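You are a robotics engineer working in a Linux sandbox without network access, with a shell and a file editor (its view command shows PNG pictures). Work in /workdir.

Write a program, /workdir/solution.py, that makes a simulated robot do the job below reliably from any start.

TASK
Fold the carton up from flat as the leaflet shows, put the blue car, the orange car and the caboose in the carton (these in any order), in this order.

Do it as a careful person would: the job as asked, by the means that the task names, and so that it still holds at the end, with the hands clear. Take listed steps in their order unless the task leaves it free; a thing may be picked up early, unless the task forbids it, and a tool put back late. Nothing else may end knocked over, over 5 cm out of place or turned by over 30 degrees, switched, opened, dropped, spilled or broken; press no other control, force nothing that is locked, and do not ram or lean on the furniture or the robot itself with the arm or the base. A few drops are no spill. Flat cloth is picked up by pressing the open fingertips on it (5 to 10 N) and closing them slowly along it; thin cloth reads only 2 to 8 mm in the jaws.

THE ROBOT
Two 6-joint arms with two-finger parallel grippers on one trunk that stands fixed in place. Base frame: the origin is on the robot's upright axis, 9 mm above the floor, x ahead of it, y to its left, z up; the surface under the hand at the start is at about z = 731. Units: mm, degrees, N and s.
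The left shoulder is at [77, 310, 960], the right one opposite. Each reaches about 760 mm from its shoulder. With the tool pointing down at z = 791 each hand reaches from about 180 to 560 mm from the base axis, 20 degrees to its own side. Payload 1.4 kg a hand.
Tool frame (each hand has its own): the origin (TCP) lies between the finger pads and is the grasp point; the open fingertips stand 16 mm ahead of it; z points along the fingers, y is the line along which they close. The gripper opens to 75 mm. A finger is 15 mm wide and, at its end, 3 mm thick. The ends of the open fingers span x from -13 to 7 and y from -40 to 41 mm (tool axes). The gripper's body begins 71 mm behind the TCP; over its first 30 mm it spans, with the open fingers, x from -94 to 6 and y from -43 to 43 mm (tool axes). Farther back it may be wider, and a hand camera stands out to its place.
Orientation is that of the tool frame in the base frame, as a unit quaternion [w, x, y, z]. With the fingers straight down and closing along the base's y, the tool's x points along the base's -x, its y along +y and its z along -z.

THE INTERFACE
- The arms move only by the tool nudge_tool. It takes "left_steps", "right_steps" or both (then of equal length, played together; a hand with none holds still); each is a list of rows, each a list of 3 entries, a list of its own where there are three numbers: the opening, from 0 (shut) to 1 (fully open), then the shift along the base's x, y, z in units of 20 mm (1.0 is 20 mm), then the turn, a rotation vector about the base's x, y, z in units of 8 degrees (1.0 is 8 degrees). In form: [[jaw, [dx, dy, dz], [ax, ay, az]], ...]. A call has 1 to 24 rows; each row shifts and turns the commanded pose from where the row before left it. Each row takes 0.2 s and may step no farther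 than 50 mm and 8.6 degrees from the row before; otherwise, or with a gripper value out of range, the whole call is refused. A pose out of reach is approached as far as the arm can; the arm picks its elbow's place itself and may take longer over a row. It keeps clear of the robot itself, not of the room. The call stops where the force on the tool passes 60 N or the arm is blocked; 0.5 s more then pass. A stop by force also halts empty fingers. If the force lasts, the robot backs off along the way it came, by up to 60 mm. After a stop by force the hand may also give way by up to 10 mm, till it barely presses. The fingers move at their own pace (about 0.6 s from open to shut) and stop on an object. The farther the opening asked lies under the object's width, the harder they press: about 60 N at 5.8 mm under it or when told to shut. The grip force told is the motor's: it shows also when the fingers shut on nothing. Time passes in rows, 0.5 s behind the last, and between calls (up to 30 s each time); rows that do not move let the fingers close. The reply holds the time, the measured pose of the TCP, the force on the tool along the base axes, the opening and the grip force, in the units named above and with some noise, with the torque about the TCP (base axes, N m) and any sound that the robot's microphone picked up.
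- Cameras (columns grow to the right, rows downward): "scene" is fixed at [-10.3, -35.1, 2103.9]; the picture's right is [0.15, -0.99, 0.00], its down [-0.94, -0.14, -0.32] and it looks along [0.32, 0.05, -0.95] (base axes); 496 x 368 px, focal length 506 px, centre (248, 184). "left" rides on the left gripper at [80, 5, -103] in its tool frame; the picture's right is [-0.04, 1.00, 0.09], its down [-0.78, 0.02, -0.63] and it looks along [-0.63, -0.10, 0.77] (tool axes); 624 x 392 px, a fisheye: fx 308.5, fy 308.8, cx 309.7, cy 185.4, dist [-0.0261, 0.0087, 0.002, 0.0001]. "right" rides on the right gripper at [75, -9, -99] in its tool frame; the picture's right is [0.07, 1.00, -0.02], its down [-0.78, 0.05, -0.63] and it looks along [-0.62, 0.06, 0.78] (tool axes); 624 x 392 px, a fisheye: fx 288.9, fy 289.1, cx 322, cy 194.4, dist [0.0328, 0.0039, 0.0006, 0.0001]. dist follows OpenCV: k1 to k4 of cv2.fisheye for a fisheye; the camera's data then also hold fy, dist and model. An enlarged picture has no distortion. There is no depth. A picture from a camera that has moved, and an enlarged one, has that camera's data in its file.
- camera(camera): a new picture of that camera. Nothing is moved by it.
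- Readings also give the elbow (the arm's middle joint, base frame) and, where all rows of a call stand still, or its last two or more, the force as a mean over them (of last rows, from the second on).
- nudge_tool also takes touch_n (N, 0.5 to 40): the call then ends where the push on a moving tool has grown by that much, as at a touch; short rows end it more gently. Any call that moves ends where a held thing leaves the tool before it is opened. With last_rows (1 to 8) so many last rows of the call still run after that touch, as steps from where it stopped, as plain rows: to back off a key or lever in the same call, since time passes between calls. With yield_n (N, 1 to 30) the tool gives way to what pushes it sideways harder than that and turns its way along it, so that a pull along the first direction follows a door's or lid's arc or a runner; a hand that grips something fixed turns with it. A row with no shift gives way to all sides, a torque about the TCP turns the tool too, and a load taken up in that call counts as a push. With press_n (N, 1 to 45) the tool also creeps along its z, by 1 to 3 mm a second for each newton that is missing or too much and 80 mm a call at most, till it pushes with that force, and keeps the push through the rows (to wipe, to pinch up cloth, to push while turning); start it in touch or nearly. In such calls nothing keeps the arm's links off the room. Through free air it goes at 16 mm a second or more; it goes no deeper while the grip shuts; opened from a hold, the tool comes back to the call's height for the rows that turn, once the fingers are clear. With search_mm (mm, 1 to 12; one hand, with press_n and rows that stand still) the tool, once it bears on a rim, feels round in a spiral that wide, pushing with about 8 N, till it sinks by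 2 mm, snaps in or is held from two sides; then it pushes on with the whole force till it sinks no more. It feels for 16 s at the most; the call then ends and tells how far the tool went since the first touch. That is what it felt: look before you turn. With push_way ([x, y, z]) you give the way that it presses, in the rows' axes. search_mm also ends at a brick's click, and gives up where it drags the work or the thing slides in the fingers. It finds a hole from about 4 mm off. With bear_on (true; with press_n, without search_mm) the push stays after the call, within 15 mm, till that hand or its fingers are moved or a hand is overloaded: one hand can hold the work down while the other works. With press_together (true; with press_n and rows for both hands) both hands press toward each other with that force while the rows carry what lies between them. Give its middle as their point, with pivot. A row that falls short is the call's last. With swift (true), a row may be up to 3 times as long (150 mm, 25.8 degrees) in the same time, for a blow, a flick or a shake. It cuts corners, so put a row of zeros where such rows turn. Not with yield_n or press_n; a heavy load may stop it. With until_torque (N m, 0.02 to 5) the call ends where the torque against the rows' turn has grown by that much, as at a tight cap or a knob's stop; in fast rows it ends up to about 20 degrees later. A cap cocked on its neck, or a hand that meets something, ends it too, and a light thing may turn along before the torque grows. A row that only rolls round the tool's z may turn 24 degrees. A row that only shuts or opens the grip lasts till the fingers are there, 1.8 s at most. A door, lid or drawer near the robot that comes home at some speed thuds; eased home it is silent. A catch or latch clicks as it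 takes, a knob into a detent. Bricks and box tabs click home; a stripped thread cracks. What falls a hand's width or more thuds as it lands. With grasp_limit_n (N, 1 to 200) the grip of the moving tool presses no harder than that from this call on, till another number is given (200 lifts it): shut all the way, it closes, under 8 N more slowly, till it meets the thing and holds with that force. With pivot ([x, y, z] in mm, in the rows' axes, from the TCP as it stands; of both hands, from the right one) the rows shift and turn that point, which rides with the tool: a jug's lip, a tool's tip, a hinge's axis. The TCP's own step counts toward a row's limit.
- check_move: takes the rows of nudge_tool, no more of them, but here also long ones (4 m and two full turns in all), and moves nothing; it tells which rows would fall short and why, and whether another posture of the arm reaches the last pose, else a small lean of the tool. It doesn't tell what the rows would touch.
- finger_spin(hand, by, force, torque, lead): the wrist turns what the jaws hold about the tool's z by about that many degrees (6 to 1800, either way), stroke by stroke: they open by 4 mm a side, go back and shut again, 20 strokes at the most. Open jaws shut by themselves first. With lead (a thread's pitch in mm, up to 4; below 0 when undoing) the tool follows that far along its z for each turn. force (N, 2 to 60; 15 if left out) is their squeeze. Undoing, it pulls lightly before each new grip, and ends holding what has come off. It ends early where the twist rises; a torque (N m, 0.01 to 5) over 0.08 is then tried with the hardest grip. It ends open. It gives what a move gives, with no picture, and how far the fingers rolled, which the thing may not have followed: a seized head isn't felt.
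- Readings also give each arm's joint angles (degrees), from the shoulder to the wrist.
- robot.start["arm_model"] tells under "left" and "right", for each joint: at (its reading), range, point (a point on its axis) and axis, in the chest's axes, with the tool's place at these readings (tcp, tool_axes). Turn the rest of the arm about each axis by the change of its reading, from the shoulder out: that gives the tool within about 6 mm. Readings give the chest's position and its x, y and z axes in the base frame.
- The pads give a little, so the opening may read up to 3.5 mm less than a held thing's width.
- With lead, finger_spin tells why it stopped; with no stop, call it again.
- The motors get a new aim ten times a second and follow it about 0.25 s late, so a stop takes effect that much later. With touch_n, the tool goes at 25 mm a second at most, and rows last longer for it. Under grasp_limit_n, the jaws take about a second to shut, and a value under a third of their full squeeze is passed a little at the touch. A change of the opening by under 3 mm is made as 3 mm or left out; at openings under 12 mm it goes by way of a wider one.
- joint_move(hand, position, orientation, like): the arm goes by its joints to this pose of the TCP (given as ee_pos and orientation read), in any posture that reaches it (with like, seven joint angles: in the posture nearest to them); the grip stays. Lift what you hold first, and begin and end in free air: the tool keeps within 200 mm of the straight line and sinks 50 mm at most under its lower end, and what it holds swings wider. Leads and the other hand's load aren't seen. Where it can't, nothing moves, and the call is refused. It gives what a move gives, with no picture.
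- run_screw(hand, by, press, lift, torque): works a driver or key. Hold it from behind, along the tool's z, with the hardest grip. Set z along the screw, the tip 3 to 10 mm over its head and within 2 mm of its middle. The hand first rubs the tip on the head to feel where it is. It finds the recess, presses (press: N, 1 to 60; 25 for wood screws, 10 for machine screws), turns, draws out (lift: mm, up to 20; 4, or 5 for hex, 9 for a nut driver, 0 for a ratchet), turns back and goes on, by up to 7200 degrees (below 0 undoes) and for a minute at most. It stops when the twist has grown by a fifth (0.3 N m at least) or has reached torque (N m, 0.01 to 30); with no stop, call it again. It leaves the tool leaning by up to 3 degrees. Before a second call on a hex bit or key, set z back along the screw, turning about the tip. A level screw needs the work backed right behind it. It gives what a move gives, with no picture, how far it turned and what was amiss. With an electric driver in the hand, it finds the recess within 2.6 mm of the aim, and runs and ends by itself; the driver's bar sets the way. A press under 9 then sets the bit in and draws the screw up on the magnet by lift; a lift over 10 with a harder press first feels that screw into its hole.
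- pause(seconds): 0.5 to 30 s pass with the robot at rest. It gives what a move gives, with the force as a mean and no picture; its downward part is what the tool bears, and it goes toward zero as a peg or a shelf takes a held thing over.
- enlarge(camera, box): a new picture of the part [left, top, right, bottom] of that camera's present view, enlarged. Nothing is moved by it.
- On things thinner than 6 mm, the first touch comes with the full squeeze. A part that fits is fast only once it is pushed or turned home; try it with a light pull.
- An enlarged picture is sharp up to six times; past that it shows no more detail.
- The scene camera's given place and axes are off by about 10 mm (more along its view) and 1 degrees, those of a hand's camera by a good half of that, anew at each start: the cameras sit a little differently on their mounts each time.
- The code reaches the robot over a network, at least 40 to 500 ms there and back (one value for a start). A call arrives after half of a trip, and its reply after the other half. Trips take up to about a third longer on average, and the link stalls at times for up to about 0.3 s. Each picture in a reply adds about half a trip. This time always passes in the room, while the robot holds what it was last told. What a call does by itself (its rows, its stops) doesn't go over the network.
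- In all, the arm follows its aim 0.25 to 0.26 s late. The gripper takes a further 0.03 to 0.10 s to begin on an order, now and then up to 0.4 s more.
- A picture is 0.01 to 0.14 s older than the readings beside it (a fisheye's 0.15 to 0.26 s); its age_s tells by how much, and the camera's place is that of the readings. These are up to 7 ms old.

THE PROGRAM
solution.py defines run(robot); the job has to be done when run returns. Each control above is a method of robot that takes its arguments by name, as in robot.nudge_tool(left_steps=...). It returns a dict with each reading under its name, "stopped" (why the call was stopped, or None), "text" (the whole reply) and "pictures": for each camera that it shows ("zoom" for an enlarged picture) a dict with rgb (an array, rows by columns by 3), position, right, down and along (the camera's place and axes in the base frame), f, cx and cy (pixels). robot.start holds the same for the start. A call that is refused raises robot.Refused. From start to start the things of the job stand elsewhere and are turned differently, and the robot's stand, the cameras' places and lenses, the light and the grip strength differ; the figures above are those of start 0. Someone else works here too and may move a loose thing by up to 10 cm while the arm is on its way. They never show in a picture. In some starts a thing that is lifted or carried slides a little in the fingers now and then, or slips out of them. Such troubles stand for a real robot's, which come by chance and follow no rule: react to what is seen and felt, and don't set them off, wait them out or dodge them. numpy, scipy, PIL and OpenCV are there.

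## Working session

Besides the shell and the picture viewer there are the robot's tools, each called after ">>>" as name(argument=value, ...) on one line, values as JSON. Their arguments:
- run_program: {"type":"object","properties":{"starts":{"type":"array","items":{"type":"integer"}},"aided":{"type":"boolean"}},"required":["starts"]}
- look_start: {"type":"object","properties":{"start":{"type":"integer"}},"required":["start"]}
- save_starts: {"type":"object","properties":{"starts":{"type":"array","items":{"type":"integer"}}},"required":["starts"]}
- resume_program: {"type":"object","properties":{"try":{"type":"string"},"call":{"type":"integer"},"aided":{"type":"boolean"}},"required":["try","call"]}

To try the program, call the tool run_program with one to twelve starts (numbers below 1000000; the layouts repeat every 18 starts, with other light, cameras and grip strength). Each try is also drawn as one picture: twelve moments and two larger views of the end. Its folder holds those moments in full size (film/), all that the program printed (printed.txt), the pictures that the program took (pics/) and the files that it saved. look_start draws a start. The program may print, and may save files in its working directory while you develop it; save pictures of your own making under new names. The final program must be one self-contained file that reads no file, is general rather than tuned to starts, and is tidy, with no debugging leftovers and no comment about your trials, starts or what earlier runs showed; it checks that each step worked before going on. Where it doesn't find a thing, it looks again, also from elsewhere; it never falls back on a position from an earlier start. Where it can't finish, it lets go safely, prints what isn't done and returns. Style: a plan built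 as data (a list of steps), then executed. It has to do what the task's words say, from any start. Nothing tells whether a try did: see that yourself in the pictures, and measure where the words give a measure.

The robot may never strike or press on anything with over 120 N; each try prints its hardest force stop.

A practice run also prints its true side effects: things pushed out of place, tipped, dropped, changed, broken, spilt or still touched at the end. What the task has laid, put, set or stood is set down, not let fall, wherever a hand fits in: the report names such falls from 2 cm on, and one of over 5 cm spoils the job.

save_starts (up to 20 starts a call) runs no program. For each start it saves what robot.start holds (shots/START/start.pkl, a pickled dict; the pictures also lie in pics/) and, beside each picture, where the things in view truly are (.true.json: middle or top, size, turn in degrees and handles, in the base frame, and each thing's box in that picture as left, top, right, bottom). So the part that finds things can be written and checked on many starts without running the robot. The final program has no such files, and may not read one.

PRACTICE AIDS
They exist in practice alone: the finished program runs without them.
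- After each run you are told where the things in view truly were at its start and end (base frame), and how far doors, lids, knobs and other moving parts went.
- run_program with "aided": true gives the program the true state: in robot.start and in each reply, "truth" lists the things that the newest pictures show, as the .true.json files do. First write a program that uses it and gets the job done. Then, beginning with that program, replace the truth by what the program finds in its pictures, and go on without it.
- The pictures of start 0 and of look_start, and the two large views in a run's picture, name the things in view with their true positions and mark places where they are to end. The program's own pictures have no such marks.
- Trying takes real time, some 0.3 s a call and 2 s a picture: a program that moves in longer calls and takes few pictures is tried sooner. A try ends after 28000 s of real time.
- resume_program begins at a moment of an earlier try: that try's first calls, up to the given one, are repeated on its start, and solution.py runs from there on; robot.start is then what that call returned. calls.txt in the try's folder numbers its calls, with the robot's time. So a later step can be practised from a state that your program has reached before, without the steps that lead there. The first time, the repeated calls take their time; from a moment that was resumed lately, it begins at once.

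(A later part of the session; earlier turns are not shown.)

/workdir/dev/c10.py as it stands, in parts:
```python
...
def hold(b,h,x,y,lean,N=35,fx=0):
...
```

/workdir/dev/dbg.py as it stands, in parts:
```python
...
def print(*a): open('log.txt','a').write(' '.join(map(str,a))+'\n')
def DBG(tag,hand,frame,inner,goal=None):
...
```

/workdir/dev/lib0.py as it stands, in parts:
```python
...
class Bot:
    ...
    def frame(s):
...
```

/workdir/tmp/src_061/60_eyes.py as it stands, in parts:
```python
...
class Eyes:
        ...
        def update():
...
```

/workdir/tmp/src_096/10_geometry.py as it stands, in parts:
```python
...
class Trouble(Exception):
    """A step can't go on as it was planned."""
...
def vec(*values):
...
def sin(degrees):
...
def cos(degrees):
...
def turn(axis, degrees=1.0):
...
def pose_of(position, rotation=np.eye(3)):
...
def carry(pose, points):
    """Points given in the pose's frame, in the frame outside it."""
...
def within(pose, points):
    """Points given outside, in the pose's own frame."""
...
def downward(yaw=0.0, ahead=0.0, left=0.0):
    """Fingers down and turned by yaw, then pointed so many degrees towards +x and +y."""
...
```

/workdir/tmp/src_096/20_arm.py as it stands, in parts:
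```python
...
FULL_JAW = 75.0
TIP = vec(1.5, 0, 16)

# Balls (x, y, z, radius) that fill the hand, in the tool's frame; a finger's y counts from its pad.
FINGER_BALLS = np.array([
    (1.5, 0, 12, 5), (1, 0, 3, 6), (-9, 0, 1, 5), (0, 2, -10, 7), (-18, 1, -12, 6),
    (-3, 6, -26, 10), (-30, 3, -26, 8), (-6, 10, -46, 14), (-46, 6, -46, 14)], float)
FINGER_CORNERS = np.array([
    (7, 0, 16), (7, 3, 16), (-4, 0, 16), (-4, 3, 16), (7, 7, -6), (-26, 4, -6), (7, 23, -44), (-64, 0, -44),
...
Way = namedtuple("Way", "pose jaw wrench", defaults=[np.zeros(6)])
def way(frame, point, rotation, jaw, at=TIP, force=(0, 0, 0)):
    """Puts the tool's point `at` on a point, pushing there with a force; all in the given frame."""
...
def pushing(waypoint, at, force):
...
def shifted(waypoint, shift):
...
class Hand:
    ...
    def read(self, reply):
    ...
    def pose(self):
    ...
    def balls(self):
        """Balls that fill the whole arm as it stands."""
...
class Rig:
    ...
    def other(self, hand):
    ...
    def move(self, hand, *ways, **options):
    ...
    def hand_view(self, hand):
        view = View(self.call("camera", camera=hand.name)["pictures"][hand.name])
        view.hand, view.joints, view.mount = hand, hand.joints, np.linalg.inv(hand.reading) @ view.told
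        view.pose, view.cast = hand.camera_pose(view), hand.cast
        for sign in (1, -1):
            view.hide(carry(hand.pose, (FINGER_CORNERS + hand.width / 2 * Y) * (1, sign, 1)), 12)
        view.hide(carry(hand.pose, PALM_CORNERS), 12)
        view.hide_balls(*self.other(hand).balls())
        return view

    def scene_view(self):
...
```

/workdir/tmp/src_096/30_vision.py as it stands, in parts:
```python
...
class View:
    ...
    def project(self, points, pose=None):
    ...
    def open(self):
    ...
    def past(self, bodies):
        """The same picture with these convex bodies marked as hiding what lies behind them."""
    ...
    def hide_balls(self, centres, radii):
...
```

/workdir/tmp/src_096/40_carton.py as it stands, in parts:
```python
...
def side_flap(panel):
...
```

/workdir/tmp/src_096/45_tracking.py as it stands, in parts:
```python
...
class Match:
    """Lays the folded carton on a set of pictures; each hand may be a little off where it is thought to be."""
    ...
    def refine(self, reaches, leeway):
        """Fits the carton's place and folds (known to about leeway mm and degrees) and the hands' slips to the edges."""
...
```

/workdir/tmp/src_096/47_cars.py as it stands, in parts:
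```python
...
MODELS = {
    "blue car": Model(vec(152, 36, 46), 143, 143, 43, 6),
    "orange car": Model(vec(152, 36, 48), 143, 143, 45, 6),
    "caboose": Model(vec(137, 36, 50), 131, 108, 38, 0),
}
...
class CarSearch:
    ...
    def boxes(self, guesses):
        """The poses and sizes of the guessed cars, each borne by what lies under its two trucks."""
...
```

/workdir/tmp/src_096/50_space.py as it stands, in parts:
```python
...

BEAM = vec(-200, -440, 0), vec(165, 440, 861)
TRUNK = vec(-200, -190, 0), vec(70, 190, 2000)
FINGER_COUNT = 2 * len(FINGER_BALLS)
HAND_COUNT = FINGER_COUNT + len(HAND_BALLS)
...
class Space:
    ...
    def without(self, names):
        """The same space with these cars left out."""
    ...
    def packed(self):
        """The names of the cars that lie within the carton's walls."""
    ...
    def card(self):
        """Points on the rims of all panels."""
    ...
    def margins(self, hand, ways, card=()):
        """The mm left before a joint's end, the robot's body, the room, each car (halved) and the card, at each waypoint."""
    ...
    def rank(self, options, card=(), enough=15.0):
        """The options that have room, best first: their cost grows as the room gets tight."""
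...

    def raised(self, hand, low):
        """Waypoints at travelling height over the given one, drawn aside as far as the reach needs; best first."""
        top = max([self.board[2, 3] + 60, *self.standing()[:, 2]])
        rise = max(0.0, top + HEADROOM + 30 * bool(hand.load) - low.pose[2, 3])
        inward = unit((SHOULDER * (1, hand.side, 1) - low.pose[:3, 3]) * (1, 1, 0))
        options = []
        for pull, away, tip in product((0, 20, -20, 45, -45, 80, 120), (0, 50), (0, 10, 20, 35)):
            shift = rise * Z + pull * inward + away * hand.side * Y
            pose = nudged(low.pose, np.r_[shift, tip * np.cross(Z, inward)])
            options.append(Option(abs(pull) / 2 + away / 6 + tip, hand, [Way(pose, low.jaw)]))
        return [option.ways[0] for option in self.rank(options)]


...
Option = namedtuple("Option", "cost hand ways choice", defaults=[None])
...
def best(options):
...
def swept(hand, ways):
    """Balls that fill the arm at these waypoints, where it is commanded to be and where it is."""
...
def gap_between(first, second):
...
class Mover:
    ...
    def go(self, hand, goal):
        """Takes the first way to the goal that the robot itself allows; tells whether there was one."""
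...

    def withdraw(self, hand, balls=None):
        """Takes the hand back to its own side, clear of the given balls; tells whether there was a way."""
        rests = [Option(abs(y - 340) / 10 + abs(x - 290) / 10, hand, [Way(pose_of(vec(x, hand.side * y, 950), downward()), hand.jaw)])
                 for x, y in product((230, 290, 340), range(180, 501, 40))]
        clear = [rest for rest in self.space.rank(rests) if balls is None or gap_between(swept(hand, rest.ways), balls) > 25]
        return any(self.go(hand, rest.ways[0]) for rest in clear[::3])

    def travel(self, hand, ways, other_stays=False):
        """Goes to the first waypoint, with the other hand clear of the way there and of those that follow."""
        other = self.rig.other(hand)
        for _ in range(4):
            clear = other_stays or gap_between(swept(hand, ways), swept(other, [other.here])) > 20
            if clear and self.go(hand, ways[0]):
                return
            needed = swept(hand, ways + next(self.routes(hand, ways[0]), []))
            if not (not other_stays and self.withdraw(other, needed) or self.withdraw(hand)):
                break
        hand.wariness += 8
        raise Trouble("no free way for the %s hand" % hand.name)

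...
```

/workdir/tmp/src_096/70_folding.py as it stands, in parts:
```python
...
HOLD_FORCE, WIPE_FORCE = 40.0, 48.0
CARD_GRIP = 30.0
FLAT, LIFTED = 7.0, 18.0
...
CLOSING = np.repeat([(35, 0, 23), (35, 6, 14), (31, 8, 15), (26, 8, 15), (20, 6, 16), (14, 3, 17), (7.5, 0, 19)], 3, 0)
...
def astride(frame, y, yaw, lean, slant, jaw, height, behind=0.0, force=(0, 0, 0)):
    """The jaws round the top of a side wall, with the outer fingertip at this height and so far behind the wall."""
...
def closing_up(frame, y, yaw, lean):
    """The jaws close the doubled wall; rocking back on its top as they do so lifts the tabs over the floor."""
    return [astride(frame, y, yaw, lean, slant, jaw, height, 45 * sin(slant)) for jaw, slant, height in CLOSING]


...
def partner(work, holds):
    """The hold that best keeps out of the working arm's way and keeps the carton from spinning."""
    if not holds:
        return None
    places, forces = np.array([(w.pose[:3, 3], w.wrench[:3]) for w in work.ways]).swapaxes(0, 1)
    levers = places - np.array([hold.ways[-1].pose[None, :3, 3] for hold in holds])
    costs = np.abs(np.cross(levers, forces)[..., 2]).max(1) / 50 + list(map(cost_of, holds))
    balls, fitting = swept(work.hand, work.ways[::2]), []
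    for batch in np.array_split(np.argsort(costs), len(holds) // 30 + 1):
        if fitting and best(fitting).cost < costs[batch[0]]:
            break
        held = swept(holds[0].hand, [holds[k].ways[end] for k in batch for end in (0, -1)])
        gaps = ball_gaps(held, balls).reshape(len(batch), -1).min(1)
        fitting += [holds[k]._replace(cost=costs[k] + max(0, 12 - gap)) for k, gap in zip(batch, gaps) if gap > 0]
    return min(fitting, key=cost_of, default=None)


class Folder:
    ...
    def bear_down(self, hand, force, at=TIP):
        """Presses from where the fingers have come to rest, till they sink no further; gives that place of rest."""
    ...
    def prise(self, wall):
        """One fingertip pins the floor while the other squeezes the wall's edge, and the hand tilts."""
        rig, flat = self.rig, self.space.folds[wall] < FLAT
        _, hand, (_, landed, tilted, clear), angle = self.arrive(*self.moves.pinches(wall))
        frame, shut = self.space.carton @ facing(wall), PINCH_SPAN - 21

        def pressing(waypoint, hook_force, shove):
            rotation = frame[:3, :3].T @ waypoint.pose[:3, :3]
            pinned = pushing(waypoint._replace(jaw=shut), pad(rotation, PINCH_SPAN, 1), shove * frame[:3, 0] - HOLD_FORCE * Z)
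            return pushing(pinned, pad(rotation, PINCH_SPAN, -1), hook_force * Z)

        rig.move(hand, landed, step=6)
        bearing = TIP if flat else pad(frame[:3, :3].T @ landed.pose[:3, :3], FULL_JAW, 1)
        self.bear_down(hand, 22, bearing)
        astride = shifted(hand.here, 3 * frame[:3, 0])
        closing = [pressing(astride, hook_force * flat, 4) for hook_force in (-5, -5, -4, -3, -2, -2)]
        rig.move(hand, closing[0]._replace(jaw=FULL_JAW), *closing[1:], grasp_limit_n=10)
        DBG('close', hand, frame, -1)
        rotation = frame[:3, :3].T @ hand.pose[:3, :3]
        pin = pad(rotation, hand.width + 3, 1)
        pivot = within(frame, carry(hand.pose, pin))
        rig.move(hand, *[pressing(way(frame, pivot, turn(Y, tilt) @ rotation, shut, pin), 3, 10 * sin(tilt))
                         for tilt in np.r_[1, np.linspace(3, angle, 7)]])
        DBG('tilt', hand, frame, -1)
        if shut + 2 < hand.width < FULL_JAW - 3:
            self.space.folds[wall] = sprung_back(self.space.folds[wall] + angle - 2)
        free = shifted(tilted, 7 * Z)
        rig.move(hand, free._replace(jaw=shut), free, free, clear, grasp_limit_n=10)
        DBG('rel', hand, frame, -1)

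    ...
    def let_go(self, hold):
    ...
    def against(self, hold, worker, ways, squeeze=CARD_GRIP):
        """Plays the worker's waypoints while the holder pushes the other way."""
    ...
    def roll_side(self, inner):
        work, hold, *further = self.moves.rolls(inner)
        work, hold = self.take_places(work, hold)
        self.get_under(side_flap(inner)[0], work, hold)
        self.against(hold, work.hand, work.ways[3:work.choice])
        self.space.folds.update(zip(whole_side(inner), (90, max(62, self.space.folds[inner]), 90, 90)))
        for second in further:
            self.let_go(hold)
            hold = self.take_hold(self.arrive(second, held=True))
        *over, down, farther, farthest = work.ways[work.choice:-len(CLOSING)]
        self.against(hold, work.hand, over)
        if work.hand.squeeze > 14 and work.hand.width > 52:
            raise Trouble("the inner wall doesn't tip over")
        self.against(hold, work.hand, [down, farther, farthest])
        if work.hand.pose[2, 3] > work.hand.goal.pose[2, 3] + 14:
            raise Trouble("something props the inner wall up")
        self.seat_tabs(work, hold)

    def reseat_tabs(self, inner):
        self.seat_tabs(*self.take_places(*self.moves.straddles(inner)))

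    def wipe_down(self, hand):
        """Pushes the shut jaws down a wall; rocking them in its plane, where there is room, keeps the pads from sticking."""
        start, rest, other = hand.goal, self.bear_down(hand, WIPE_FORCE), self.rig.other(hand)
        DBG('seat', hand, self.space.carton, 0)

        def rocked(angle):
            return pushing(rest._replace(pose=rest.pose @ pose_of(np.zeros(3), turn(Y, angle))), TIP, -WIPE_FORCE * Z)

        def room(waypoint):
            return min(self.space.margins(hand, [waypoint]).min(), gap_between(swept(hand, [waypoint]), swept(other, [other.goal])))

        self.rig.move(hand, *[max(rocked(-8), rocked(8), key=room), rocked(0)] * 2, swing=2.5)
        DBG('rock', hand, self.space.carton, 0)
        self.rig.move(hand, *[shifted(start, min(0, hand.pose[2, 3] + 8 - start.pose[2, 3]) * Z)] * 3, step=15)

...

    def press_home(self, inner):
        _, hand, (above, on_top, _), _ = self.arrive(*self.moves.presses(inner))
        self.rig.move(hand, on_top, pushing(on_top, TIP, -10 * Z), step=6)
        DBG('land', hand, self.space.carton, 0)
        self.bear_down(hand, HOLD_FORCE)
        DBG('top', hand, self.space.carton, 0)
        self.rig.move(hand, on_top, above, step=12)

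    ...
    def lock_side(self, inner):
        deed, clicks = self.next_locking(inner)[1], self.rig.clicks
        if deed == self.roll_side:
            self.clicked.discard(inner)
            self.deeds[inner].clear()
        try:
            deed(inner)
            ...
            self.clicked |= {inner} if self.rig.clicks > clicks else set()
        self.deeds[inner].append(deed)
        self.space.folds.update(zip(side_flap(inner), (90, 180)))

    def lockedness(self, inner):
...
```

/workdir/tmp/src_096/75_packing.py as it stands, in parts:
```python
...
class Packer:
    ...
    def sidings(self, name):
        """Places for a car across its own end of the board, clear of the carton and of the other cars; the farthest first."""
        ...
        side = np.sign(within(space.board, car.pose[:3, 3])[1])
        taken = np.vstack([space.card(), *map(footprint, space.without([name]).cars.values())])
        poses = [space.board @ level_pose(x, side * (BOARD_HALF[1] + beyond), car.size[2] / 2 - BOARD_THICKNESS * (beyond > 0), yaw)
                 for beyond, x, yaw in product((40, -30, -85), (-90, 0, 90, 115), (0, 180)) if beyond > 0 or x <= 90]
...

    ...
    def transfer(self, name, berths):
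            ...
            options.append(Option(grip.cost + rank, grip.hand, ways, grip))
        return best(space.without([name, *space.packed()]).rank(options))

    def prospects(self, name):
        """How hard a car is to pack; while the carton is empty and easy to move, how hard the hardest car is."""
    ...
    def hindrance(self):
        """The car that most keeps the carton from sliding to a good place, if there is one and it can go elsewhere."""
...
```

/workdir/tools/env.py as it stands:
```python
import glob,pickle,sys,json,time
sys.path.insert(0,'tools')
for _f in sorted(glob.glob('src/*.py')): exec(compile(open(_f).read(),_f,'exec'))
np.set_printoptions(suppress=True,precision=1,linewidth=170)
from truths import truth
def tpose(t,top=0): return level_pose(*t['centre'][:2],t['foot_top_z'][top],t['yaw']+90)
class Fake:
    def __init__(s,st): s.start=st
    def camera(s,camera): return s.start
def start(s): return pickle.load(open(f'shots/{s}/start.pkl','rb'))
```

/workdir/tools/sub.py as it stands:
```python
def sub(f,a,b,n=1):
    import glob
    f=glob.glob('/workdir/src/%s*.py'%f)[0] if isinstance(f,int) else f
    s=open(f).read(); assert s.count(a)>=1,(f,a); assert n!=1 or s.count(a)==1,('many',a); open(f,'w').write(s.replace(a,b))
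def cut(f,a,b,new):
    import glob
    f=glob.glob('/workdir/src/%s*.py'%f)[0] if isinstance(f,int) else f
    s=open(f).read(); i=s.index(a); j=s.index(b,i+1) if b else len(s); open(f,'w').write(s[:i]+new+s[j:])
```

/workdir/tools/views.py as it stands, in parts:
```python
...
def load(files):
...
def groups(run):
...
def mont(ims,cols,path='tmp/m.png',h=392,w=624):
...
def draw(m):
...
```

```bash
cd /workdir && sed -n 1,110p src/30_vision.py | grep -v '^\s*$' | head -90; cat tools/views.py; cat tmp/e.py
```

```text
# ---------------------------------------------------------------- pictures
# How white card looks to a camera: the logarithms of its red, green and blue.
PLAIN_CAST = np.full(3, 5.2, np.float32)
GLARE = 247
FINGER_FACES = vec(*product((-8, -14, -20, -26), (-37.5, 37.5), (-25, -32, -40, -48)))
class View:
    """A picture and the lens that took it."""
    def __init__(self, picture):
        self.rgb = np.asarray(picture["rgb"], np.float32)
        axes = np.column_stack([picture["right"], picture["down"], picture["along"]])
        self.told = pose_of(vec(*picture["position"]), turn(turn_vector(axes)))
        self.pose = self.told
        self.focal = vec(picture["f"], picture.get("fy") or picture["f"])
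        self.centre = vec(picture["cx"], picture["cy"])
        self.bulge = vec(*picture["dist"]) if picture.get("model") == "fisheye" else None
        self.size = vec(*self.rgb.shape[1::-1])
        self.hidden = np.zeros(self.rgb.shape[:2], np.uint8)
        self.cast = PLAIN_CAST
        self.hand = self.joints = self.mount = None
    def project(self, points, pose=None):
        local = within(self.pose if pose is None else pose, points)
        if self.bulge is None:
            return self.centre + self.focal * local[..., :2] / np.maximum(local[..., 2:], 1)
        angle = np.arctan2(norm(local[..., :2]), local[..., 2])
        radius = angle * np.polyval(np.r_[self.bulge[::-1], 1], np.minimum(angle, 1.3)**2)
        return self.centre + self.focal * unit(local[..., :2]) * radius[..., None]
    def shows(self, pixels):
        inside = ((pixels > 3) & (pixels < self.size - 4)).all(-1)
        if self.bulge is not None:
            inside &= norm((pixels - self.centre) / self.focal) < 0.98
        return inside & (sample(self.hidden, pixels, cv2.INTER_NEAREST) == 0)
    def open(self):
        return self.shows(np.dstack(np.meshgrid(*map(np.arange, self.size))))
    def cells(self, points):
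        """The rows and columns in which points appear; those outside come to lie on the hidden border."""
        column, row = np.moveaxis(np.clip(self.project(points).round(), 0, self.size - 1).astype(int), -1, 0)
        return row, column
    def hide(self, points, margin):
        """Marks the outline of a convex body as not showing what lies behind it."""
        hull = cv2.convexHull(np.clip(self.project(points), -3000, 3000).astype(np.int32))
        cv2.fillConvexPoly(self.hidden, hull, 1)
        cv2.polylines(self.hidden, [hull], True, 1, 2 * margin + 1)
    def past(self, bodies):
        """The same picture with these convex bodies marked as hiding what lies behind them."""
        masked = copy(self)
        masked.hidden = self.hidden.copy()
        for points in bodies:
            if len(ahead := points[within(self.pose, points)[:, 2] > 10]) > 0.9 * len(points):
                masked.hide(ahead, 1)
        return masked
    def hide_balls(self, centres, radii):
        local = within(self.pose, centres)
        ahead = local[:, 2] > 0.3 * norm(local)
        for centre, radius in zip(centres[ahead], radii[ahead]):
            self.hide(centre + 0.9 * radius * vec(*product((-1, 1), repeat=3)), 2)
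    def take_white(self, points):
        """Takes the colour cast and brightness from points on plain card; the grey fingers help out where it glares."""
        pixels = self.project(points)
        colours = np.log(sample(self.rgb, pixels)[self.shows(pixels)] + 6)
        if len(colours) > 10:
            self.cast = np.median(colours[colours.min(1) >= np.median(colours.min(1))], 0)
        glares = self.cast > np.log(GLARE + 6)
        if self.hand and glares.any():
            grey = np.median(np.log(sample(blurred(self.rgb, 3), self.project(FINGER_FACES, self.mount)) + 10), 0)
            gain = (self.cast - grey)[~glares | glares.all()].mean()
            self.cast = np.where(glares, np.maximum(self.cast, grey + gain), self.cast)
    def colours(self, blur, floor=6):
        """The logarithms of red, green and blue, as compared with white card; one that glares counts as the strongest."""
        rgb = blurred(self.rgb, blur)
        colours = np.log(rgb + floor) - self.cast
        return np.moveaxis(np.where(rgb > GLARE, colours.max(2, keepdims=True), colours), -1, 0)
    def paleness(self):
        """High on well-lit card; low on the mat, the table, the cars and the robot's hands."""
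        return np.log(self.rgb.min(2) + 20)
    def whiteness(self):
        """Like paleness, but also for card in the shade; it needs the colour cast."""
        colours = self.colours(0.6, 12)
        return 0.9 * np.tanh(colours.min(0) / 0.9) - 1.5 * np.ptp(colours, axis=0)
def blurred(image, sigma):
    return cv2.GaussianBlur(image, (0, 0), sigma)
def sample(image, pixels, method=cv2.INTER_LINEAR):
    grid = pixels.reshape(-1, pixels.shape[-2], 2).astype(np.float32)
    values = cv2.remap(image, grid, None, method, borderMode=cv2.BORDER_REPLICATE)
    return values.reshape(pixels.shape[:-1] + image.shape[2:])
def edge_frames(view, points, tangents, pose=None):
    """Pixels of edge points, with the edge's direction and its right-hand normal there."""
    pixels = view.project(points, pose)
    along = unit(view.project(points + tangents, pose) - pixels)
    return pixels, along, along[..., ::-1] * (-1, 1)
# rebuilds rig/space/views from saved view_N.pkl
exec(open('tools/env.py').read())
def tfolds(T):
    g=lambda n:T.get('carton '+n,{}).get('now',0); S={1:'left ',-1:'right '}; F={-1:'front ',1:'back '}
    f={p:g(F[p.x]+'wall') for p in WALLS}; f.update({p:g(S[p.y]+F[p.x]+'ear') for p in EARS}); f.update({p:g(S[p.y]+'outer wall') for p in OUTERS})
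    f.update({p:g(S[p.y]+'wall top')+g(S[p.y]+'inner wall') for p in INNERS}); return f
_st=start(0)
def load(files):
    ds=[pickle.load(open(f,'rb')) for f in files]; d=ds[-1]
    class R:
        start=_st
        def camera(s,camera): return {'pictures':{camera:s.pic}}
        def enlarge(s,**k): return {'pictures':{'zoom':s.pic}}
    r=R(); rig=Rig(r); rig.scene_correction=d.get('scene',np.eye(4)); views=[]
    for e in ds:
        if e['cam']=='scene' and len(ds)==3: continue
        for h,(err,reading,w,j) in zip(rig.hands,e['hands']):
            h.errors,h.reading,h.width,h.jaw=err.copy(),reading,w,j; h.joints=inverse(reading,h.side)
        for h,c,l in zip(rig.hands,e.get('casts',()),e.get('loads',())): h.cast=c; h.load=l and Car(*l)
        r.pic=e['pic']; views.append(rig.scene_view() if e['cam']=='scene' else rig.hand_view(rig.left if e['cam']=='left' else rig.right))
    space=Space(d['carton'],d['board']); space.folds={Panel(*k):v for k,v in d['folds'].items()}
    true=d['shift']@tpose(d['T']['carton']); true[2,3]=space.carton[2,3]
    space.cars={k:Car(*v) for k,v in d.get('cars',{}).items()}
    if 'casts' not in d:
        for v in views: v.take_white(carry(true,vec(*product(range(-70,71,10),range(-90,91,10),[CARD]))))
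    return rig,space,views,true,tfolds(d['T']),d
def groups(run):
    fs=sorted(glob.glob(run+'/view_*.pkl')); out=[]; cur=[]
    for f in fs:
        d=pickle.load(open(f,'rb'))
        if d.get('tag')=='look':
            cur.append(f)
            if d['cam']==('scene' if run.split('/')[1]<'061' else 'right'): out.append(cur); cur=[]
        elif d['cam']!='scene' and d['pic'].get('model')=='fisheye': out.append([f])
    return out
def mont(ims,cols,path='tmp/m.png',h=392,w=624):
    o=[]
    for im in ims:
        im=np.clip(im,0,255).astype(np.uint8)
        if im.ndim==2: im=np.dstack([im]*3)
        k=min(h/im.shape[0],w/im.shape[1]); im=cv2.resize(im,None,fx=k,fy=k,interpolation=cv2.INTER_AREA) if k!=1 else im
        c=np.zeros((h,w,3),np.uint8); c[:im.shape[0],:im.shape[1]]=im[:h,:w]; o.append(c)
    o+=[o[0]*0]*(-len(o)%cols)
    cv2.imwrite(path,np.vstack([np.hstack(o[i:i+cols]) for i in range(0,len(o),cols)])[...,::-1])
def draw(m):
    out=[]
    for p in m.pictures:
        im=np.ascontiguousarray(p.view.rgb*(1-.4*p.view.hidden[...,None])).astype(np.uint8); poses=m.folds
        rims,pts,n=p.expected(m.carton,poses); f=p.nearness(carry(m.carton,pts),n,2)
        for u,q in zip(p.view.project(carry(m.carton,pts)),f):
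            if np.isfinite(q): cv2.circle(im,tuple(np.round(u*16).astype(int).tolist()),20,(0,80,255) if q>.5 else (255,0,0),-1,cv2.LINE_AA,4)
        out.append(im)
    return out
def I(v): return ' '.join('%d'%round(x) for x in v)
exec(open('tools/sub.py').read())
sub(70,'''closing_up(frame, *stance[:3]),
                                  len(over) - 4 * (curl > CURLED)))''','''closing_up(frame, *stance[:3]), len(over)))''')
sub(70,'''        if len(leaning) > (curl > CURLED):
''','''        if leaning and curl < CURLED:
''')
sub(70,'''        ranked = []
        for wall in walls:
''','''        ranked, yielding = [], [panel for inner in INNERS if self.space.folds[inner] < CURLED for panel in side_flap(inner)]
        for wall in walls:
''')
sub(70,'[wall] + OUTERS + INNERS','[wall] + yielding')
```

```bash
cd /workdir && cat > tmp/q.py <<'E'
exec(open('tools/views.py').read())
ims=[]
for run,n in (('runs/097_start42',145),('runs/097_start58',709)):
    g=[g for g in groups(run) if len(g)>1 and int(g[-1][-7:-4])<=n][-1]; print(g)
    rig,space,views,true,tf,d=load(g)
    m=Match(views,true,tf); m.refine((8,4,2),1); o=draw(m)
    for im,v in zip(o,views):
        for x,z,c in ((165,861,(255,255,0)),(150,830,(0,255,255)),(165,750,(255,0,255))):
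            for u in v.project(vec(*[(x,y,z) for y in range(-440,441,20)])):
                if abs(u).max()<2000: cv2.circle(im,tuple(int(a) for a in u),2,c,-1)
        print(v.pose[:3,3])
    ims+=o
mont(ims,2)
E
python3 tmp/q.py; W=200 tools/brief.sh 097_start58 | head -40
```

```text
['runs/097_start42/view_143.pkl', 'runs/097_start42/view_145.pkl']
[ 240.5  235.3 1052.4]
[ 135.6 -115.2  994.6]
['runs/097_start58/view_707.pkl', 'runs/097_start58/view_709.pkl']
[ 225.9  228.4 1057.9]
[ 305.  -225.9  997.9]
# 097_start58
85 found bl or ca
== blue car 113:
== wall 1 0 59   ! 125 stopped in row 8 (left hand): the force on the tool passed its limit at 60 N (the readings are from after the stop)
TROUBLE stopped in row 8 (left hand): the force on the tool passed its limit at 60 N (the readings are from after the stop) 135: 0 8
w48 w37 w28 w26 == wall 1 0 61 243: 31 20 0 0 0 0 0 0 0 0 err 0 0 86 1 1 0 0 1 0 1 |
== wall 1 0 8 273: 31 72 0 -1 0 -1 0 0 0 0 err 1 0 20 0 0 0 0 1 -1 1 |
== wall -1 0 31 sb1 haul l(320, 186, 747, -65) 288: 31 72
312: 71 72 -3
e13 e17 == ear -1 1 inf 394: 56 55 -1 -1 81 77
TROUBLE the hands have no room for it 401: 56 55 -1 -1 81 77
== ear 1 1 inf haul l(301, 168, 751, -72) 418: 56 72 -1 -1 81 77 0 1 0 0 err 0 0 25 1 0 0 -1 1 0 3 |
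443: 56 59 -1 82 81 77 0 1 0 0 err 0 0 25 0 0 0 0 1 0 1 |
== ear -1 1 inf sb1 474: 56 59 -1 82 81 77 0 1 0 0 err 0 0 23 0 0 0 0 0 1 0 |
haul l(360, 72, 747, -79) 491: 55 72 -1 81 81 77
518: 63 72 4 81 73 77
== ear -1 1 47 sb2 haul l(387, 84, 746, -68) 537: 71 72 4 81 73 77
562: 58 72 78 81 73 77
== outer 592: 71 70 78 82 73 76 0 38 38
! off ca(-6 -13 -6 y-4 r0 L-2)
== outer 0 -1 44 haul r(324, 145, 747, -82)   ! 603 stopped in row 3 (right hand): the arm was blocked (arm near the robot's body)
TROUBLE stopped in row 3 (right hand): the arm was blocked (arm near the robot's body) 613: 71 70 78 81 73 76 0 28 38
== outer 0 -1 0 sb1 642: 68 72 78 82 82 77 41 28 38 38
== inner 0 1 52 haul l(346, 67, 749, -92) 667: 68 72 78 81 81 77 34 29 38 37
  ! 696 left hand out of reach: row 7 (row 7: the arm would meet the robot's body; short by 4.0 mm and 1.0 degrees)
TROUBLE a pose was out of reach   ! 699 left hand out of reach: row 1 (row 1: the arm would meet the robot's body; short by 4.0 mm and 1.0 degrees)
718: 84 88 90 90 81 84 36 90 179 35 err 1 1 -104 -13 0 0 2 0 -113 -2 |
== inner 0 -1 inf CAN'T dev stop
Not done: roll the side walls over till their tabs click (2 of 2 left)
Not done: put the cars in the carton (3 of 3 left)
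END 722 1616.4
```

View /workdir/tmp/m.png

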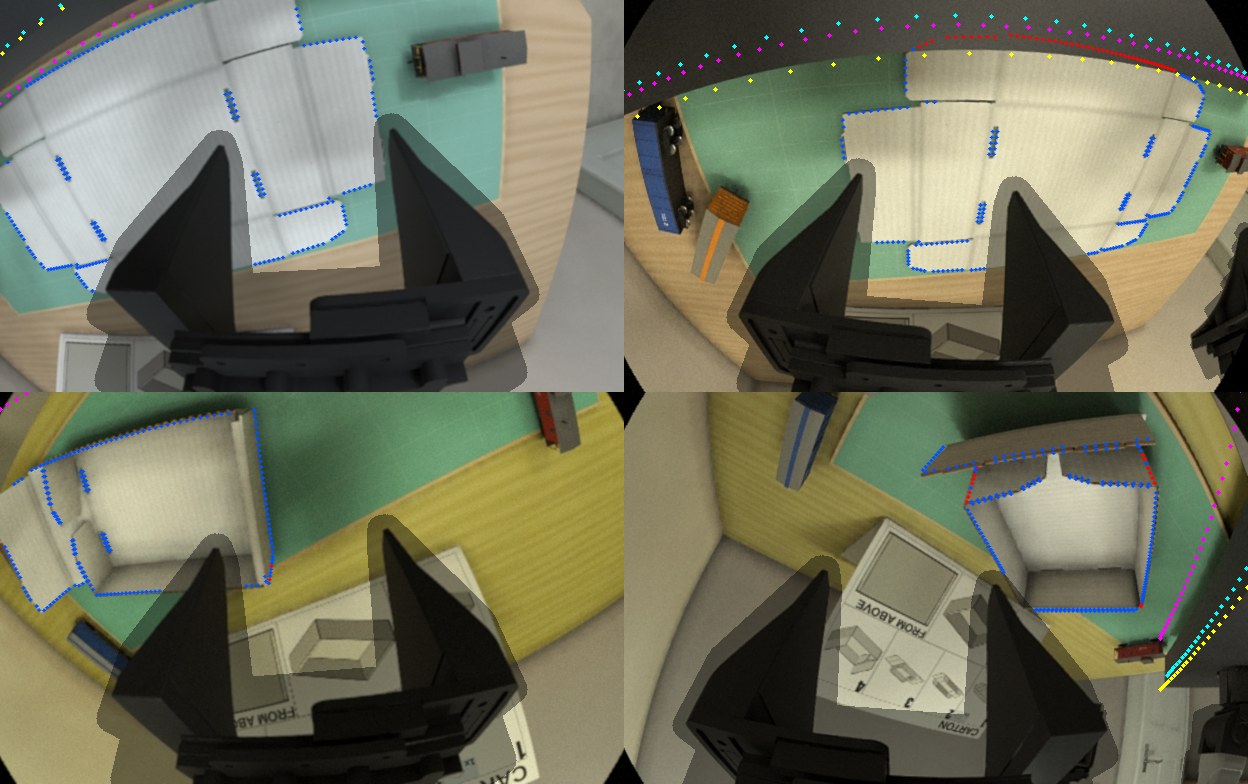

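```bash
cd /workdir && cat > tools/prises.py <<'E'
import re,sys,glob
for f in sorted(sum((glob.glob('runs/%s_*/log.txt'%a) for a in sys.argv[1:]),[])):
    out=f[5:8]+'_'+f[14:-8]; cur=None
    for l in open(f):
        m=re.match(r'== wall (-?1)',l)
        if m: k=0 if m[1]=='-1' else 1
        m=re.match(r'(\d+) (close|tilt) (.) \[(.*?)\] w(\d+) g(-?\d+) F \[(.*?)\]',l)
        if m:
            cur=1; out+=(' | %s%s '%('fb'[k],m[3]) if m[2]=='close' else '>')+'w%sF%s'%(m[5],m[7].split()[2])
        if cur and 'passed its limit' in l: out+='STOP'
        if cur and 'LOOK' in l: out+=' ='+l.split('LOOK')[1].split()[k]; cur=None
    print(out)
E
python3 tools/prises.py 091 097
```

```text
091_37 | fl w67F31>w64F40 =16 | fl w64F29>w60F37 =25 | bl w65F33>w63F35 =15 | bl w67F37>w62F44 =25
091_39 | fl w67F34>w64F39 =16 | fl w65F35>w62F40 =23 | bl w67F28>w59F25 =15 | bl w64F28>w60F24 =24
091_40 | bl w71F32>w64F51 =14 | bl w65F31>w62F43 =24 | fl w67F35>w64F37 =16 | fl w64F30>w61F33 =22
091_50 | fl w73F33>w48F33 =0 | br w72F37>w68F51 =18 | br w67F33>w61F43 =29 | fr w68F36>w65F36 =17 | fl w63F46>w60F41 =25
091_51 | fr w67F32>w64F38 =13 | fr w61F24>w59F33 =20 | br w67F32>w64F35 =16 | br w64F29>w60F29 =25
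091_53 | bl w68F35>w63F52 =15 | bl w64F30>w60F43 =23 | fl w68F31>w65F34 =16 | fl w66F31>w62F37 =26
097_38 | bl w67F34>w64F58 =16 | bl w65F30>w61F43 =25 | fl w65F29>w47F29 =1 | fl w64F31>w62F38 =15 | fl w60F28>w56F31 =23
097_42 | bl w66F33>w46F42 =0 | bl w64F30>w62F32 =15 | bl w63F36>w60F47 =24 | fr w69F35>w66F37 =16 | fl w56F22>w56F31 =18
097_45 | bl w68F38>w63F50 =16 | bl w67F33>w62F45 =26 | fl w65F28>w63F33 =15 | fl w64F29STOPSTOP =24
097_47 | fr w64F30>w62F34 =15 | fr w65F32>w61F35 =24 | br w71F38>w67F50 =16 | br w69F32>w63F45 =26
097_58 | bl w59F32STOPSTOP =8 | fr w66F31>w63F37 =15 | fl w65F31>w58F31 =23 | bl w65F30>w62F41 =20
097_68 | fr w68F29>w62F36 =15 | fr w64F39>w61F42 =22 | bl w65F32>w62F32 =16 | bl w68F36>w62F39 =25
```

```bash
cd /workdir && cat > tmp/e1.py <<'E'
exec(open('tools/sub.py').read())
# beam mask
sub(20,'''        view.hide_balls(*self.other(hand).balls())
        return view
''','''        view.hide_balls(*self.other(hand).balls())
        return view.past(BEAM_TILES)
''')
sub(50,'''BEAM = vec(-200, -440, 0), vec(165, 440, 861)
TRUNK = vec(-200, -190, 0), vec(70, 190, 2000)
''','')
sub(20,'''TIP = vec(1.5, 0, 16)
''','''TIP = vec(1.5, 0, 16)

# The robot's body, as the opposite corners of two boxes.
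BEAM = vec(-200, -440, 0), vec(165, 440, 861)
TRUNK = vec(-200, -190, 0), vec(70, 190, 2000)
BEAM_TILES = [BEAM[1] - vec(*product((x, x + 40), (y, y + 40), [0])) for x, y in product((0, 40, 80), range(0, 880, 40))]
''')
# prise
sub(70,'''        def pressing(waypoint, hook_force, shove):
''','''        def pressing(waypoint, hook_force, shove, eased=0.0):
''')
sub(70,'''shove * frame[:3, 0] - HOLD_FORCE * Z)''','''shove * frame[:3, 0] + (eased - HOLD_FORCE) * Z)''')
sub(70,'''        pivot = within(frame, carry(hand.pose, pin))
        rig.move(hand, *[pressing(way(frame, pivot, turn(Y, tilt) @ rotation, shut, pin), 3, 10 * sin(tilt))
                         for tilt in np.r_[1, np.linspace(3, angle, 7)]])
''','''        pivot, eased = within(frame, carry(hand.pose, pin)), 0.0
        for tilts in np.split(np.r_[1, np.linspace(3, angle, 7)], (4, 6)):
            eased += max(0, hand.force[2] - HOLD_FORCE)
            rig.move(hand, *[pressing(way(frame, pivot, turn(Y, tilt) @ rotation, shut, pin), 3, 10 * sin(tilt), eased) for tilt in tilts])
''')
# wipe
sub(70,'''    """The jaws close the doubled wall; rocking back on its top as they do so lifts the tabs over the floor."""
    return [astride(frame, y, yaw, lean, slant, jaw, height, 45 * sin(slant)) for jaw, slant, height in CLOSING]
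''','''    """The jaws close the doubled wall, rocking back on its top to lift the tabs over the floor; at last they bear down."""
    ways = [astride(frame, y, yaw, lean, slant, jaw, height, 45 * sin(slant)) for jaw, slant, height in CLOSING]
    return ways + [pushing(shifted(ways[-1], -12 * Z), TIP, -WIPE_FORCE * Z)]
''')
sub(70,'work.ways[::2]','work.ways[::-2]')
sub(70,'work.ways[work.choice:-len(CLOSING)]','work.ways[work.choice:-len(CLOSING) - 1]')
cut(70,'    def wipe_down(self','    def press_home','''    def wipe_down(self, hand, hold):
        """Pushes the shut jaws down a wall, harder each time, till the tabs click; tells whether the pads have slid.

        Rocking the jaws in the wall's plane, where there is room, keeps the pads from sticking.
        """
        rig, start, height, clicks = self.rig, hand.goal, hand.pose[2, 3], self.rig.clicks

        def rocked(angle):
            return pushing(rest._replace(pose=rest.pose @ pose_of(np.zeros(3), turn(Y, angle))), TIP, -WIPE_FORCE * Z)

        def room(waypoint):
            return min(self.space.margins(hand, [waypoint]).min(), gap_between(swept(hand, [waypoint]), swept(hold.hand, hold.ways[-1:])))

        with suppress(Trouble):
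            for _ in range(3):
                rest, push = self.bear_down(hand, WIPE_FORCE), hand.force[2]
                DBG('seat', hand, self.space.carton, 0, start)
                if rig.clicks == clicks:
                    rig.move(hand, *[max(rocked(-8), rocked(8), key=room), rocked(0)] * 2, swing=2.5)
                    DBG('rock', hand, self.space.carton, 0, start)
                if rig.clicks > clicks or push > WIPE_FORCE - 6:
                    break
        self.against(hold, hand, [shifted(start, min(0, hand.pose[2, 3] + 8 - start.pose[2, 3]) * Z)] * 3, None)
        DBG('ease', hand, self.space.carton, 0, start)
        return hand.pose[2, 3] < height - 9

    def seat_tabs(self, work, hold):
        """Closes the doubled wall and wipes the inner wall down, in a grip that is as firm as will still let the pads slide."""
        rig, hand, closing, clicks = self.rig, work.hand, work.ways[-len(CLOSING) - 1:-1], self.rig.clicks
        for first in (0, 12, 9, 12, 6):
            self.against(hold, hand, closing[first:] + closing[-3:], squeeze=50)
            if hand.width < 11 and hand.squeeze < 18:
                break
        if hand.width > 13:
            raise Trouble("the side wall doesn't close")
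        slid = self.wipe_down(hand, hold)
        for _ in range(2):
            if rig.clicks == clicks:
                squeeze = float(np.clip(hand.squeeze * (1.7 if slid else 0.6), 8, 36))
                self.against(hold, hand, closing[12:] + [closing[-1]._replace(jaw=0)] * 6, squeeze)
                slid = self.wipe_down(hand, hold)
        loose = hand.goal._replace(jaw=22)
        rig.move(hand, loose, loose, shifted(loose, 75 * Z), step=15)
        DBG('off', hand, self.space.carton, 0)
        self.let_go(hold)

''')
sub(70,'''        self.seat_tabs(work, hold)

    def reseat''','''        self.space.folds[inner] = 180
        self.seat_tabs(work, hold)

    def reseat''')
sub(70,'''        self.deeds[inner].append(deed)
        self.space.folds.update(zip(side_flap(inner), (90, 180)))
''','''        self.deeds[inner].append(deed)
''')
E
python3 tmp/e1.py; grep -n "def against" -A8 src/70_folding.py; grep -n "ROLLED\|CURLED\|def is_rolled" -A1 src/40_carton.py | head -20; cat > tmp/q.py <<'E'
import json,glob,numpy as np
for s in range(18):
    T={t['name']:t for f in glob.glob('shots/%d/pics/*.true.json'%s) for t in (lambda d: d if isinstance(d,list) else d.get('things',d.get('truth')))(json.load(open(f)))}
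    o=[]
    for n in ('blue car','orange car','caboose'):
        t=T.get(n)
        if t:
            a=np.radians(t['yaw']); o.append('%s(%d,%d) xmin%d'%(n[:2],*t['centre'][:2],t['centre'][0]-abs(np.cos(a))*t['size'][0]/2-abs(np.sin(a))*t['size'][1]/2))
    print(s,*o)
E
python3 tmp/q.py
```

```text
443:    def against(self, hold, worker, ways, squeeze=CARD_GRIP):
444-        """Plays the worker's waypoints while the holder pushes the other way."""
445-        counter = [pushing(hold.ways[-1], TIP, -0.7 * w.wrench[:3] * (1, 1, 0)) for w in ways]
446-        for a, b in SPLIT(ways):
447-            self.rig.play({worker: ways[a:b], hold.hand: counter[a:b]}, step=9, grasp_limit_n=squeeze)
448-            DBG('w%d' % b, worker, self.space.carton, 0, ways[b - 1])
449-
450-    def take_places(self, work, hold):
451-        """One hand takes its hold, and the other comes to the start of its work."""
8:UPRIGHT, CURLED, ROLLED = 87.0, 60.0, 160.0
9-INSIDE = vec(80, 102.7)
--
117:def is_rolled(inner, folds):
118:    return folds[inner] > ROLLED and folds[side_flap(inner)[0]] > 70
119-
0 bl(557,-308) xmin490 or(407,-367) xmin337 ca(376,389) xmin347
1 bl(362,-189) xmin313 or(508,-278) xmin454 ca(432,466) xmin361
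2 bl(420,-76) xmin346 or(550,-147) xmin473 ca(273,508) xmin218
3 bl(599,-104) xmin523 or(639,-289) xmin561 ca(452,429) xmin384
4 bl(423,-67) xmin382 or(394,-191) xmin315 ca(209,483) xmin141
5 bl(335,-260) xmin310 or(496,-282) xmin418 ca(325,433) xmin289
6 bl(414,-189) xmin335 or(340,-328) xmin272 ca(287,415) xmin268
7 bl(480,-115) xmin411 or(344,-164) xmin315 ca(494,480) xmin427
8 bl(434,-283) xmin356 or(401,-400) xmin348 ca(490,347) xmin444
9 bl(378,-144) xmin300 or(302,-242) xmin224 ca(399,519) xmin333
10 bl(412,-186) xmin334 or(411,-261) xmin333 ca(518,419) xmin473
11 bl(286,-329) xmin215 or(293,-425) xmin214 ca(520,222) xmin446
12 bl(500,-239) xmin423 or(494,-351) xmin424 ca(427,392) xmin382
13 bl(526,-154) xmin448 or(497,-239) xmin421 ca(529,404) xmin456
14 bl(553,-226) xmin476 or(507,-318) xmin431 ca(387,307) xmin360
15 bl(449,-374) xmin371 or(482,-456) xmin405 ca(616,163) xmin589
16 bl(484,-213) xmin431 or(420,-358) xmin378 ca(325,318) xmin257
17 bl(442,-144) xmin365 or(443,-202) xmin366 ca(331,422) xmin276
```

```bash
cd /workdir && cat > tmp/e1.py <<'E'
exec(open('tools/sub.py').read())
sub(70,'def wipe_down(self, hand, hold):','def wipe_down(self, hand, hold, squeeze):')
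sub(70,'* Z)] * 3, None)','* Z)] * 3, squeeze)')
sub(70,'''closing[-3:], squeeze=50)''','''closing[-3:], FULL_GRIP)''')
sub(70,'''        slid = self.wipe_down(hand, hold)
        for''','''        slid = self.wipe_down(hand, hold, FULL_GRIP)
        for''')
sub(70,'''slid = self.wipe_down(hand, hold)
''','''slid = self.wipe_down(hand, hold, squeeze)
''')
sub(70,'CARD_GRIP = 30.0','CARD_GRIP, FULL_GRIP = 30.0, 50.0')
# sidings clear of the beam
sub(75,'''        taken = np.vstack([space.card(), *map(footprint, space.without([name]).cars.values())])
''','''        taken = np.vstack([space.card(), *BEAM_TILES, *map(footprint, space.without([name]).cars.values())])
''')
# the other hand needs a rest
cut(50,'    def withdraw(self','    def travel','''    def withdraw(self, hand, balls=None):
        """Takes the hand back to its own side, clear of the given balls; tells whether there was a way."""
        return any(self.go(hand, rest.ways[0]) for rest in self.space.rests(hand, balls)[::3])

''')
sub(50,'''    def raised(self, hand, low):''','''    def rests(self, hand, balls=None):
        """Places to wait on the hand's own side, clear of the given balls; best first."""
        rests = [Option(abs(y - 340) / 10 + abs(x - 290) / 10, hand, [Way(pose_of(vec(x, hand.side * y, 950), downward()), hand.jaw)])
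                 for x, y in product((230, 290, 340), range(180, 501, 40))]
        return [rest for rest in self.rank(rests) if balls is None or gap_between(swept(hand, rest.ways), balls) > 25]

    def raised(self, hand, low):''')
sub(75,'''        return best(space.without([name, *space.packed()]).rank(options))
''','''        roomy = (option for option in space.without([name, *space.packed()]).rank(options)
                 if space.rests(self.rig.other(option.hand), swept(option.hand, option.choice.ways + option.ways)))
        return best(list(islice(roomy, 1)))
''')
sub(10,'from itertools import product','from itertools import islice, product')
E
python3 tmp/e1.py; cat > tmp/q.py <<'E'
exec(open('tools/ld.py').read())
import time
for n in (702,737,771,809):
    job=load('runs/097_start45/state_%d.pkl'%n); sp=job.space
    for name in MODELS:
        if name in sp.packed(): continue
        t=time.time()
        try: o=job.packer.prospects(name)[0]; print(n,name,o.hand.name,o.cost,o.choice.ways[1].pose[:3,3],o.choice.ways[1].pose[:3,0]*100,[r.ways[0].pose[:2,3] for r in sp.rests(job.rig.other(o.hand),swept(o.hand,o.choice.ways+o.ways))],time.time()-t)
        except NoRoom: print(n,name,'inf',time.time()-t)
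print(sp.board[:3,3],[r.ways[0].pose[:2,3] for r in sp.rests(job.rig.right)])
job=load('runs/097_start42/state_113.pkl'); sp=job.space
print([within(sp.board,p[:3,3]) for n in MODELS for p in job.packer.sidings(n)], job.packer.hindrance())
E
python3 tmp/q.py; grep -A3 "^779\|^817" runs/097_start45/log.txt | cut -c1-300; awk '$1>=779&&$1<=792' runs/097_start45/calls.txt | cut -c1-40 | tr '\n' ';'
```

```text
779 located or[-2 -1 -2 y0 r0 L+0]
While trying to put the cars in the carton: no free way for the left hand
794 follow ca[0 2 -1 y0 r0 L-2] 0.07 of 232 -1 -1 0
794 t1844 r2134 c358 LOOK 89 89 90 90 90 90 90 90 179 179 err 1 0 0 0 0 0 0 0 0 0 | -1 0 0 bl(48 -5 28 t0)[0 -1 -2 y0 r0 L+0] ca(-48 -3 27 t0)[-1 1 -1 y0 r0 L-2]
--
817 located or[-3 -1 -2 y0 r0 L+0]
While trying to put the cars in the carton: no free way for the left hand
832 follow ca[0 -2 -1 y-1 r0 L-2] 0.08 of 203 3 0 0
832 t1912 r2189 c368 LOOK 90 89 90 90 90 90 90 90 179 179 err -1 0 0 0 0 0 0 0 0 0 | 2 -1 0 bl(48 -5 28 t0)[0 1 -2 y0 r0 L+0] ca(-48 -4 27 t0)[0 0 -1 y0 r0 L-2]
779 1828.6 s camera;780 1830.8 s check_move;781 1832.1 s nudge_tool;782 1832.5 s check_move;783 1833.5 s nudge_tool;784 1833.9 s check_move;785 1834.9 s nudge_tool;786 1835.2 s check_move;787 1836.3 s nudge_tool;788 1836.8 s check_move;789 1838.5 s nudge_tool;790 1839.0 s check_move;791 1841.8 s nudge_tool;792 1842.2 s camera;Traceback (most recent call last):
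  File "/workdir/tmp/e1.py", line 34, in <module>
    sub(10,'from itertools import product','from itertools import islice, product')
    ~~~^^^^^^^^^^^^^^^^^^^^^^^^^^^^^^^^^^^^^^^^^^^^^^^^^^^^^^^^^^^^^^^^^^^^^^^^^^^^
  File "<string>", line 4, in sub
AssertionError: ('/workdir/src/10_geometry.py', 'from itertools import product')
Traceback (most recent call last):
  File "/workdir/tmp/q.py", line 8, in <module>
    try: o=job.packer.prospects(name)[0]; print(n,name,o.hand.name,o.cost,o.choice.ways[1].pose[:3,3],o.choice.ways[1].pose[:3,0]*100,[r.ways[0].pose[:2,3] for r in sp.rests(job.rig.other(o.hand),swept(o.hand,o.choice.ways+o.ways))],time.time()-t)
           ~~~~~~~~~~~~~~~~~~~~^^^^^^
  File "<string>", line 2207, in prospects
  File "<string>", line 2200, in transfer
NameError: name 'islice' is not defined. Did you mean: 'slice'?
```

```bash
cd /workdir && sed -n 1,24p src/10_geometry.py; sed -i 's/^from itertools import \(.*\)product/from itertools import \1islice, product/' src/10_geometry.py; grep itertools src/10_geometry.py; python3 tmp/q.py
```

```text
"""Folds a roll-end carton up from its flat blank and packs three model cars into it.

Units are mm, N and degrees (joint vectors: radians). A pose is a 4 x 4 matrix.
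The carton's frame lies under the middle of its floor: x towards the back wall,
y towards the left side wall, z up from the mat.
"""
import re
from collections import Counter, namedtuple
from contextlib import suppress
from copy import copy
from functools import partial
from itertools import permutations, product

import cv2
import numpy as np
from scipy.optimize import least_squares
from scipy.spatial.distance import cdist
from scipy.spatial.transform import Rotation

X, Y, Z = np.eye(3)


class Trouble(Exception):
    """A step can't go on as it was planned."""
from itertools import permutations, islice, product
702 blue car left 22.047713363508155 [ 293. -232.  795.] [99. 17.  0.] [array([ 340., -340.])] 0.7902240753173828
702 orange car left 22.047713363508155 [ 293. -232.  795.] [99. 17.  0.] [array([ 340., -340.])] 0.7474377155303955
702 caboose left 22.047713363508155 [ 293. -232.  795.] [99. 17.  0.] [array([ 340., -340.])] 0.7564506530761719
737 orange car inf 0.3063700199127197
737 caboose left 0.0 [392. 523. 785.] [-98.  19.   0.] [array([ 290., -300.]), array([ 290., -260.]), array([ 340., -300.]), array([ 230., -300.]), array([ 290., -220.]), array([ 340., -260.]), array([ 230., -260.]), array([ 290., -340.]), array([ 230., -340.]), array([ 290., -180.]), array([ 340., -220.]), array([ 230., -220.]), array([ 340., -180.]), array([ 230., -180.]), array([ 340., -340.])] 0.16298961639404297
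771 orange car inf 0.48932576179504395
809 orange car left 23.729388351018464 [ 292. -234.  795.] [98. 18.  0.] [array([ 340., -340.])] 0.22630620002746582
[308. 138. 749.] [array([ 290., -300.]), array([ 290., -260.]), array([ 340., -300.]), array([ 230., -300.]), array([ 290., -220.]), array([ 340., -260.]), array([ 230., -260.]), array([ 290., -340.]), array([ 230., -340.]), array([ 290., -180.]), array([ 340., -220.]), array([ 230., -220.]), array([ 340., -180.]), array([ 230., -180.]), array([ 340., -340.])]
[array([  -0., -440.,   15.]), array([  -0., -440.,   15.]), array([  90., -440.,   15.]), array([  90., -440.,   15.]), array([ 115., -440.,   15.]), array([ 115., -440.,   15.]), array([   0., -370.,   24.]), array([   0., -370.,   24.]), array([  90., -370.,   24.]), array([  90., -370.,   24.]), array([-90., 440.,  14.]), array([-90., 440.,  14.]), array([  0., 440.,  14.]), array([  0., 440.,  14.]), array([ 90., 440.,  14.]), array([ 90., 440.,  14.]), array([115., 440.,  14.]), array([115., 440.,  14.]), array([-90., 370.,  23.]), array([-90., 370.,  23.]), array([ -0., 370.,  23.]), array([ -0., 370.,  23.]), array([ 90., 370.,  23.]), array([ 90., 370.,  23.]), array([-90., 315.,  23.]), array([-90., 315.,  23.]), array([  0., 315.,  23.]), array([  0., 315.,  23.]), array([ 90., 315.,  23.]), array([ 90., 315.,  23.])] caboose
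```

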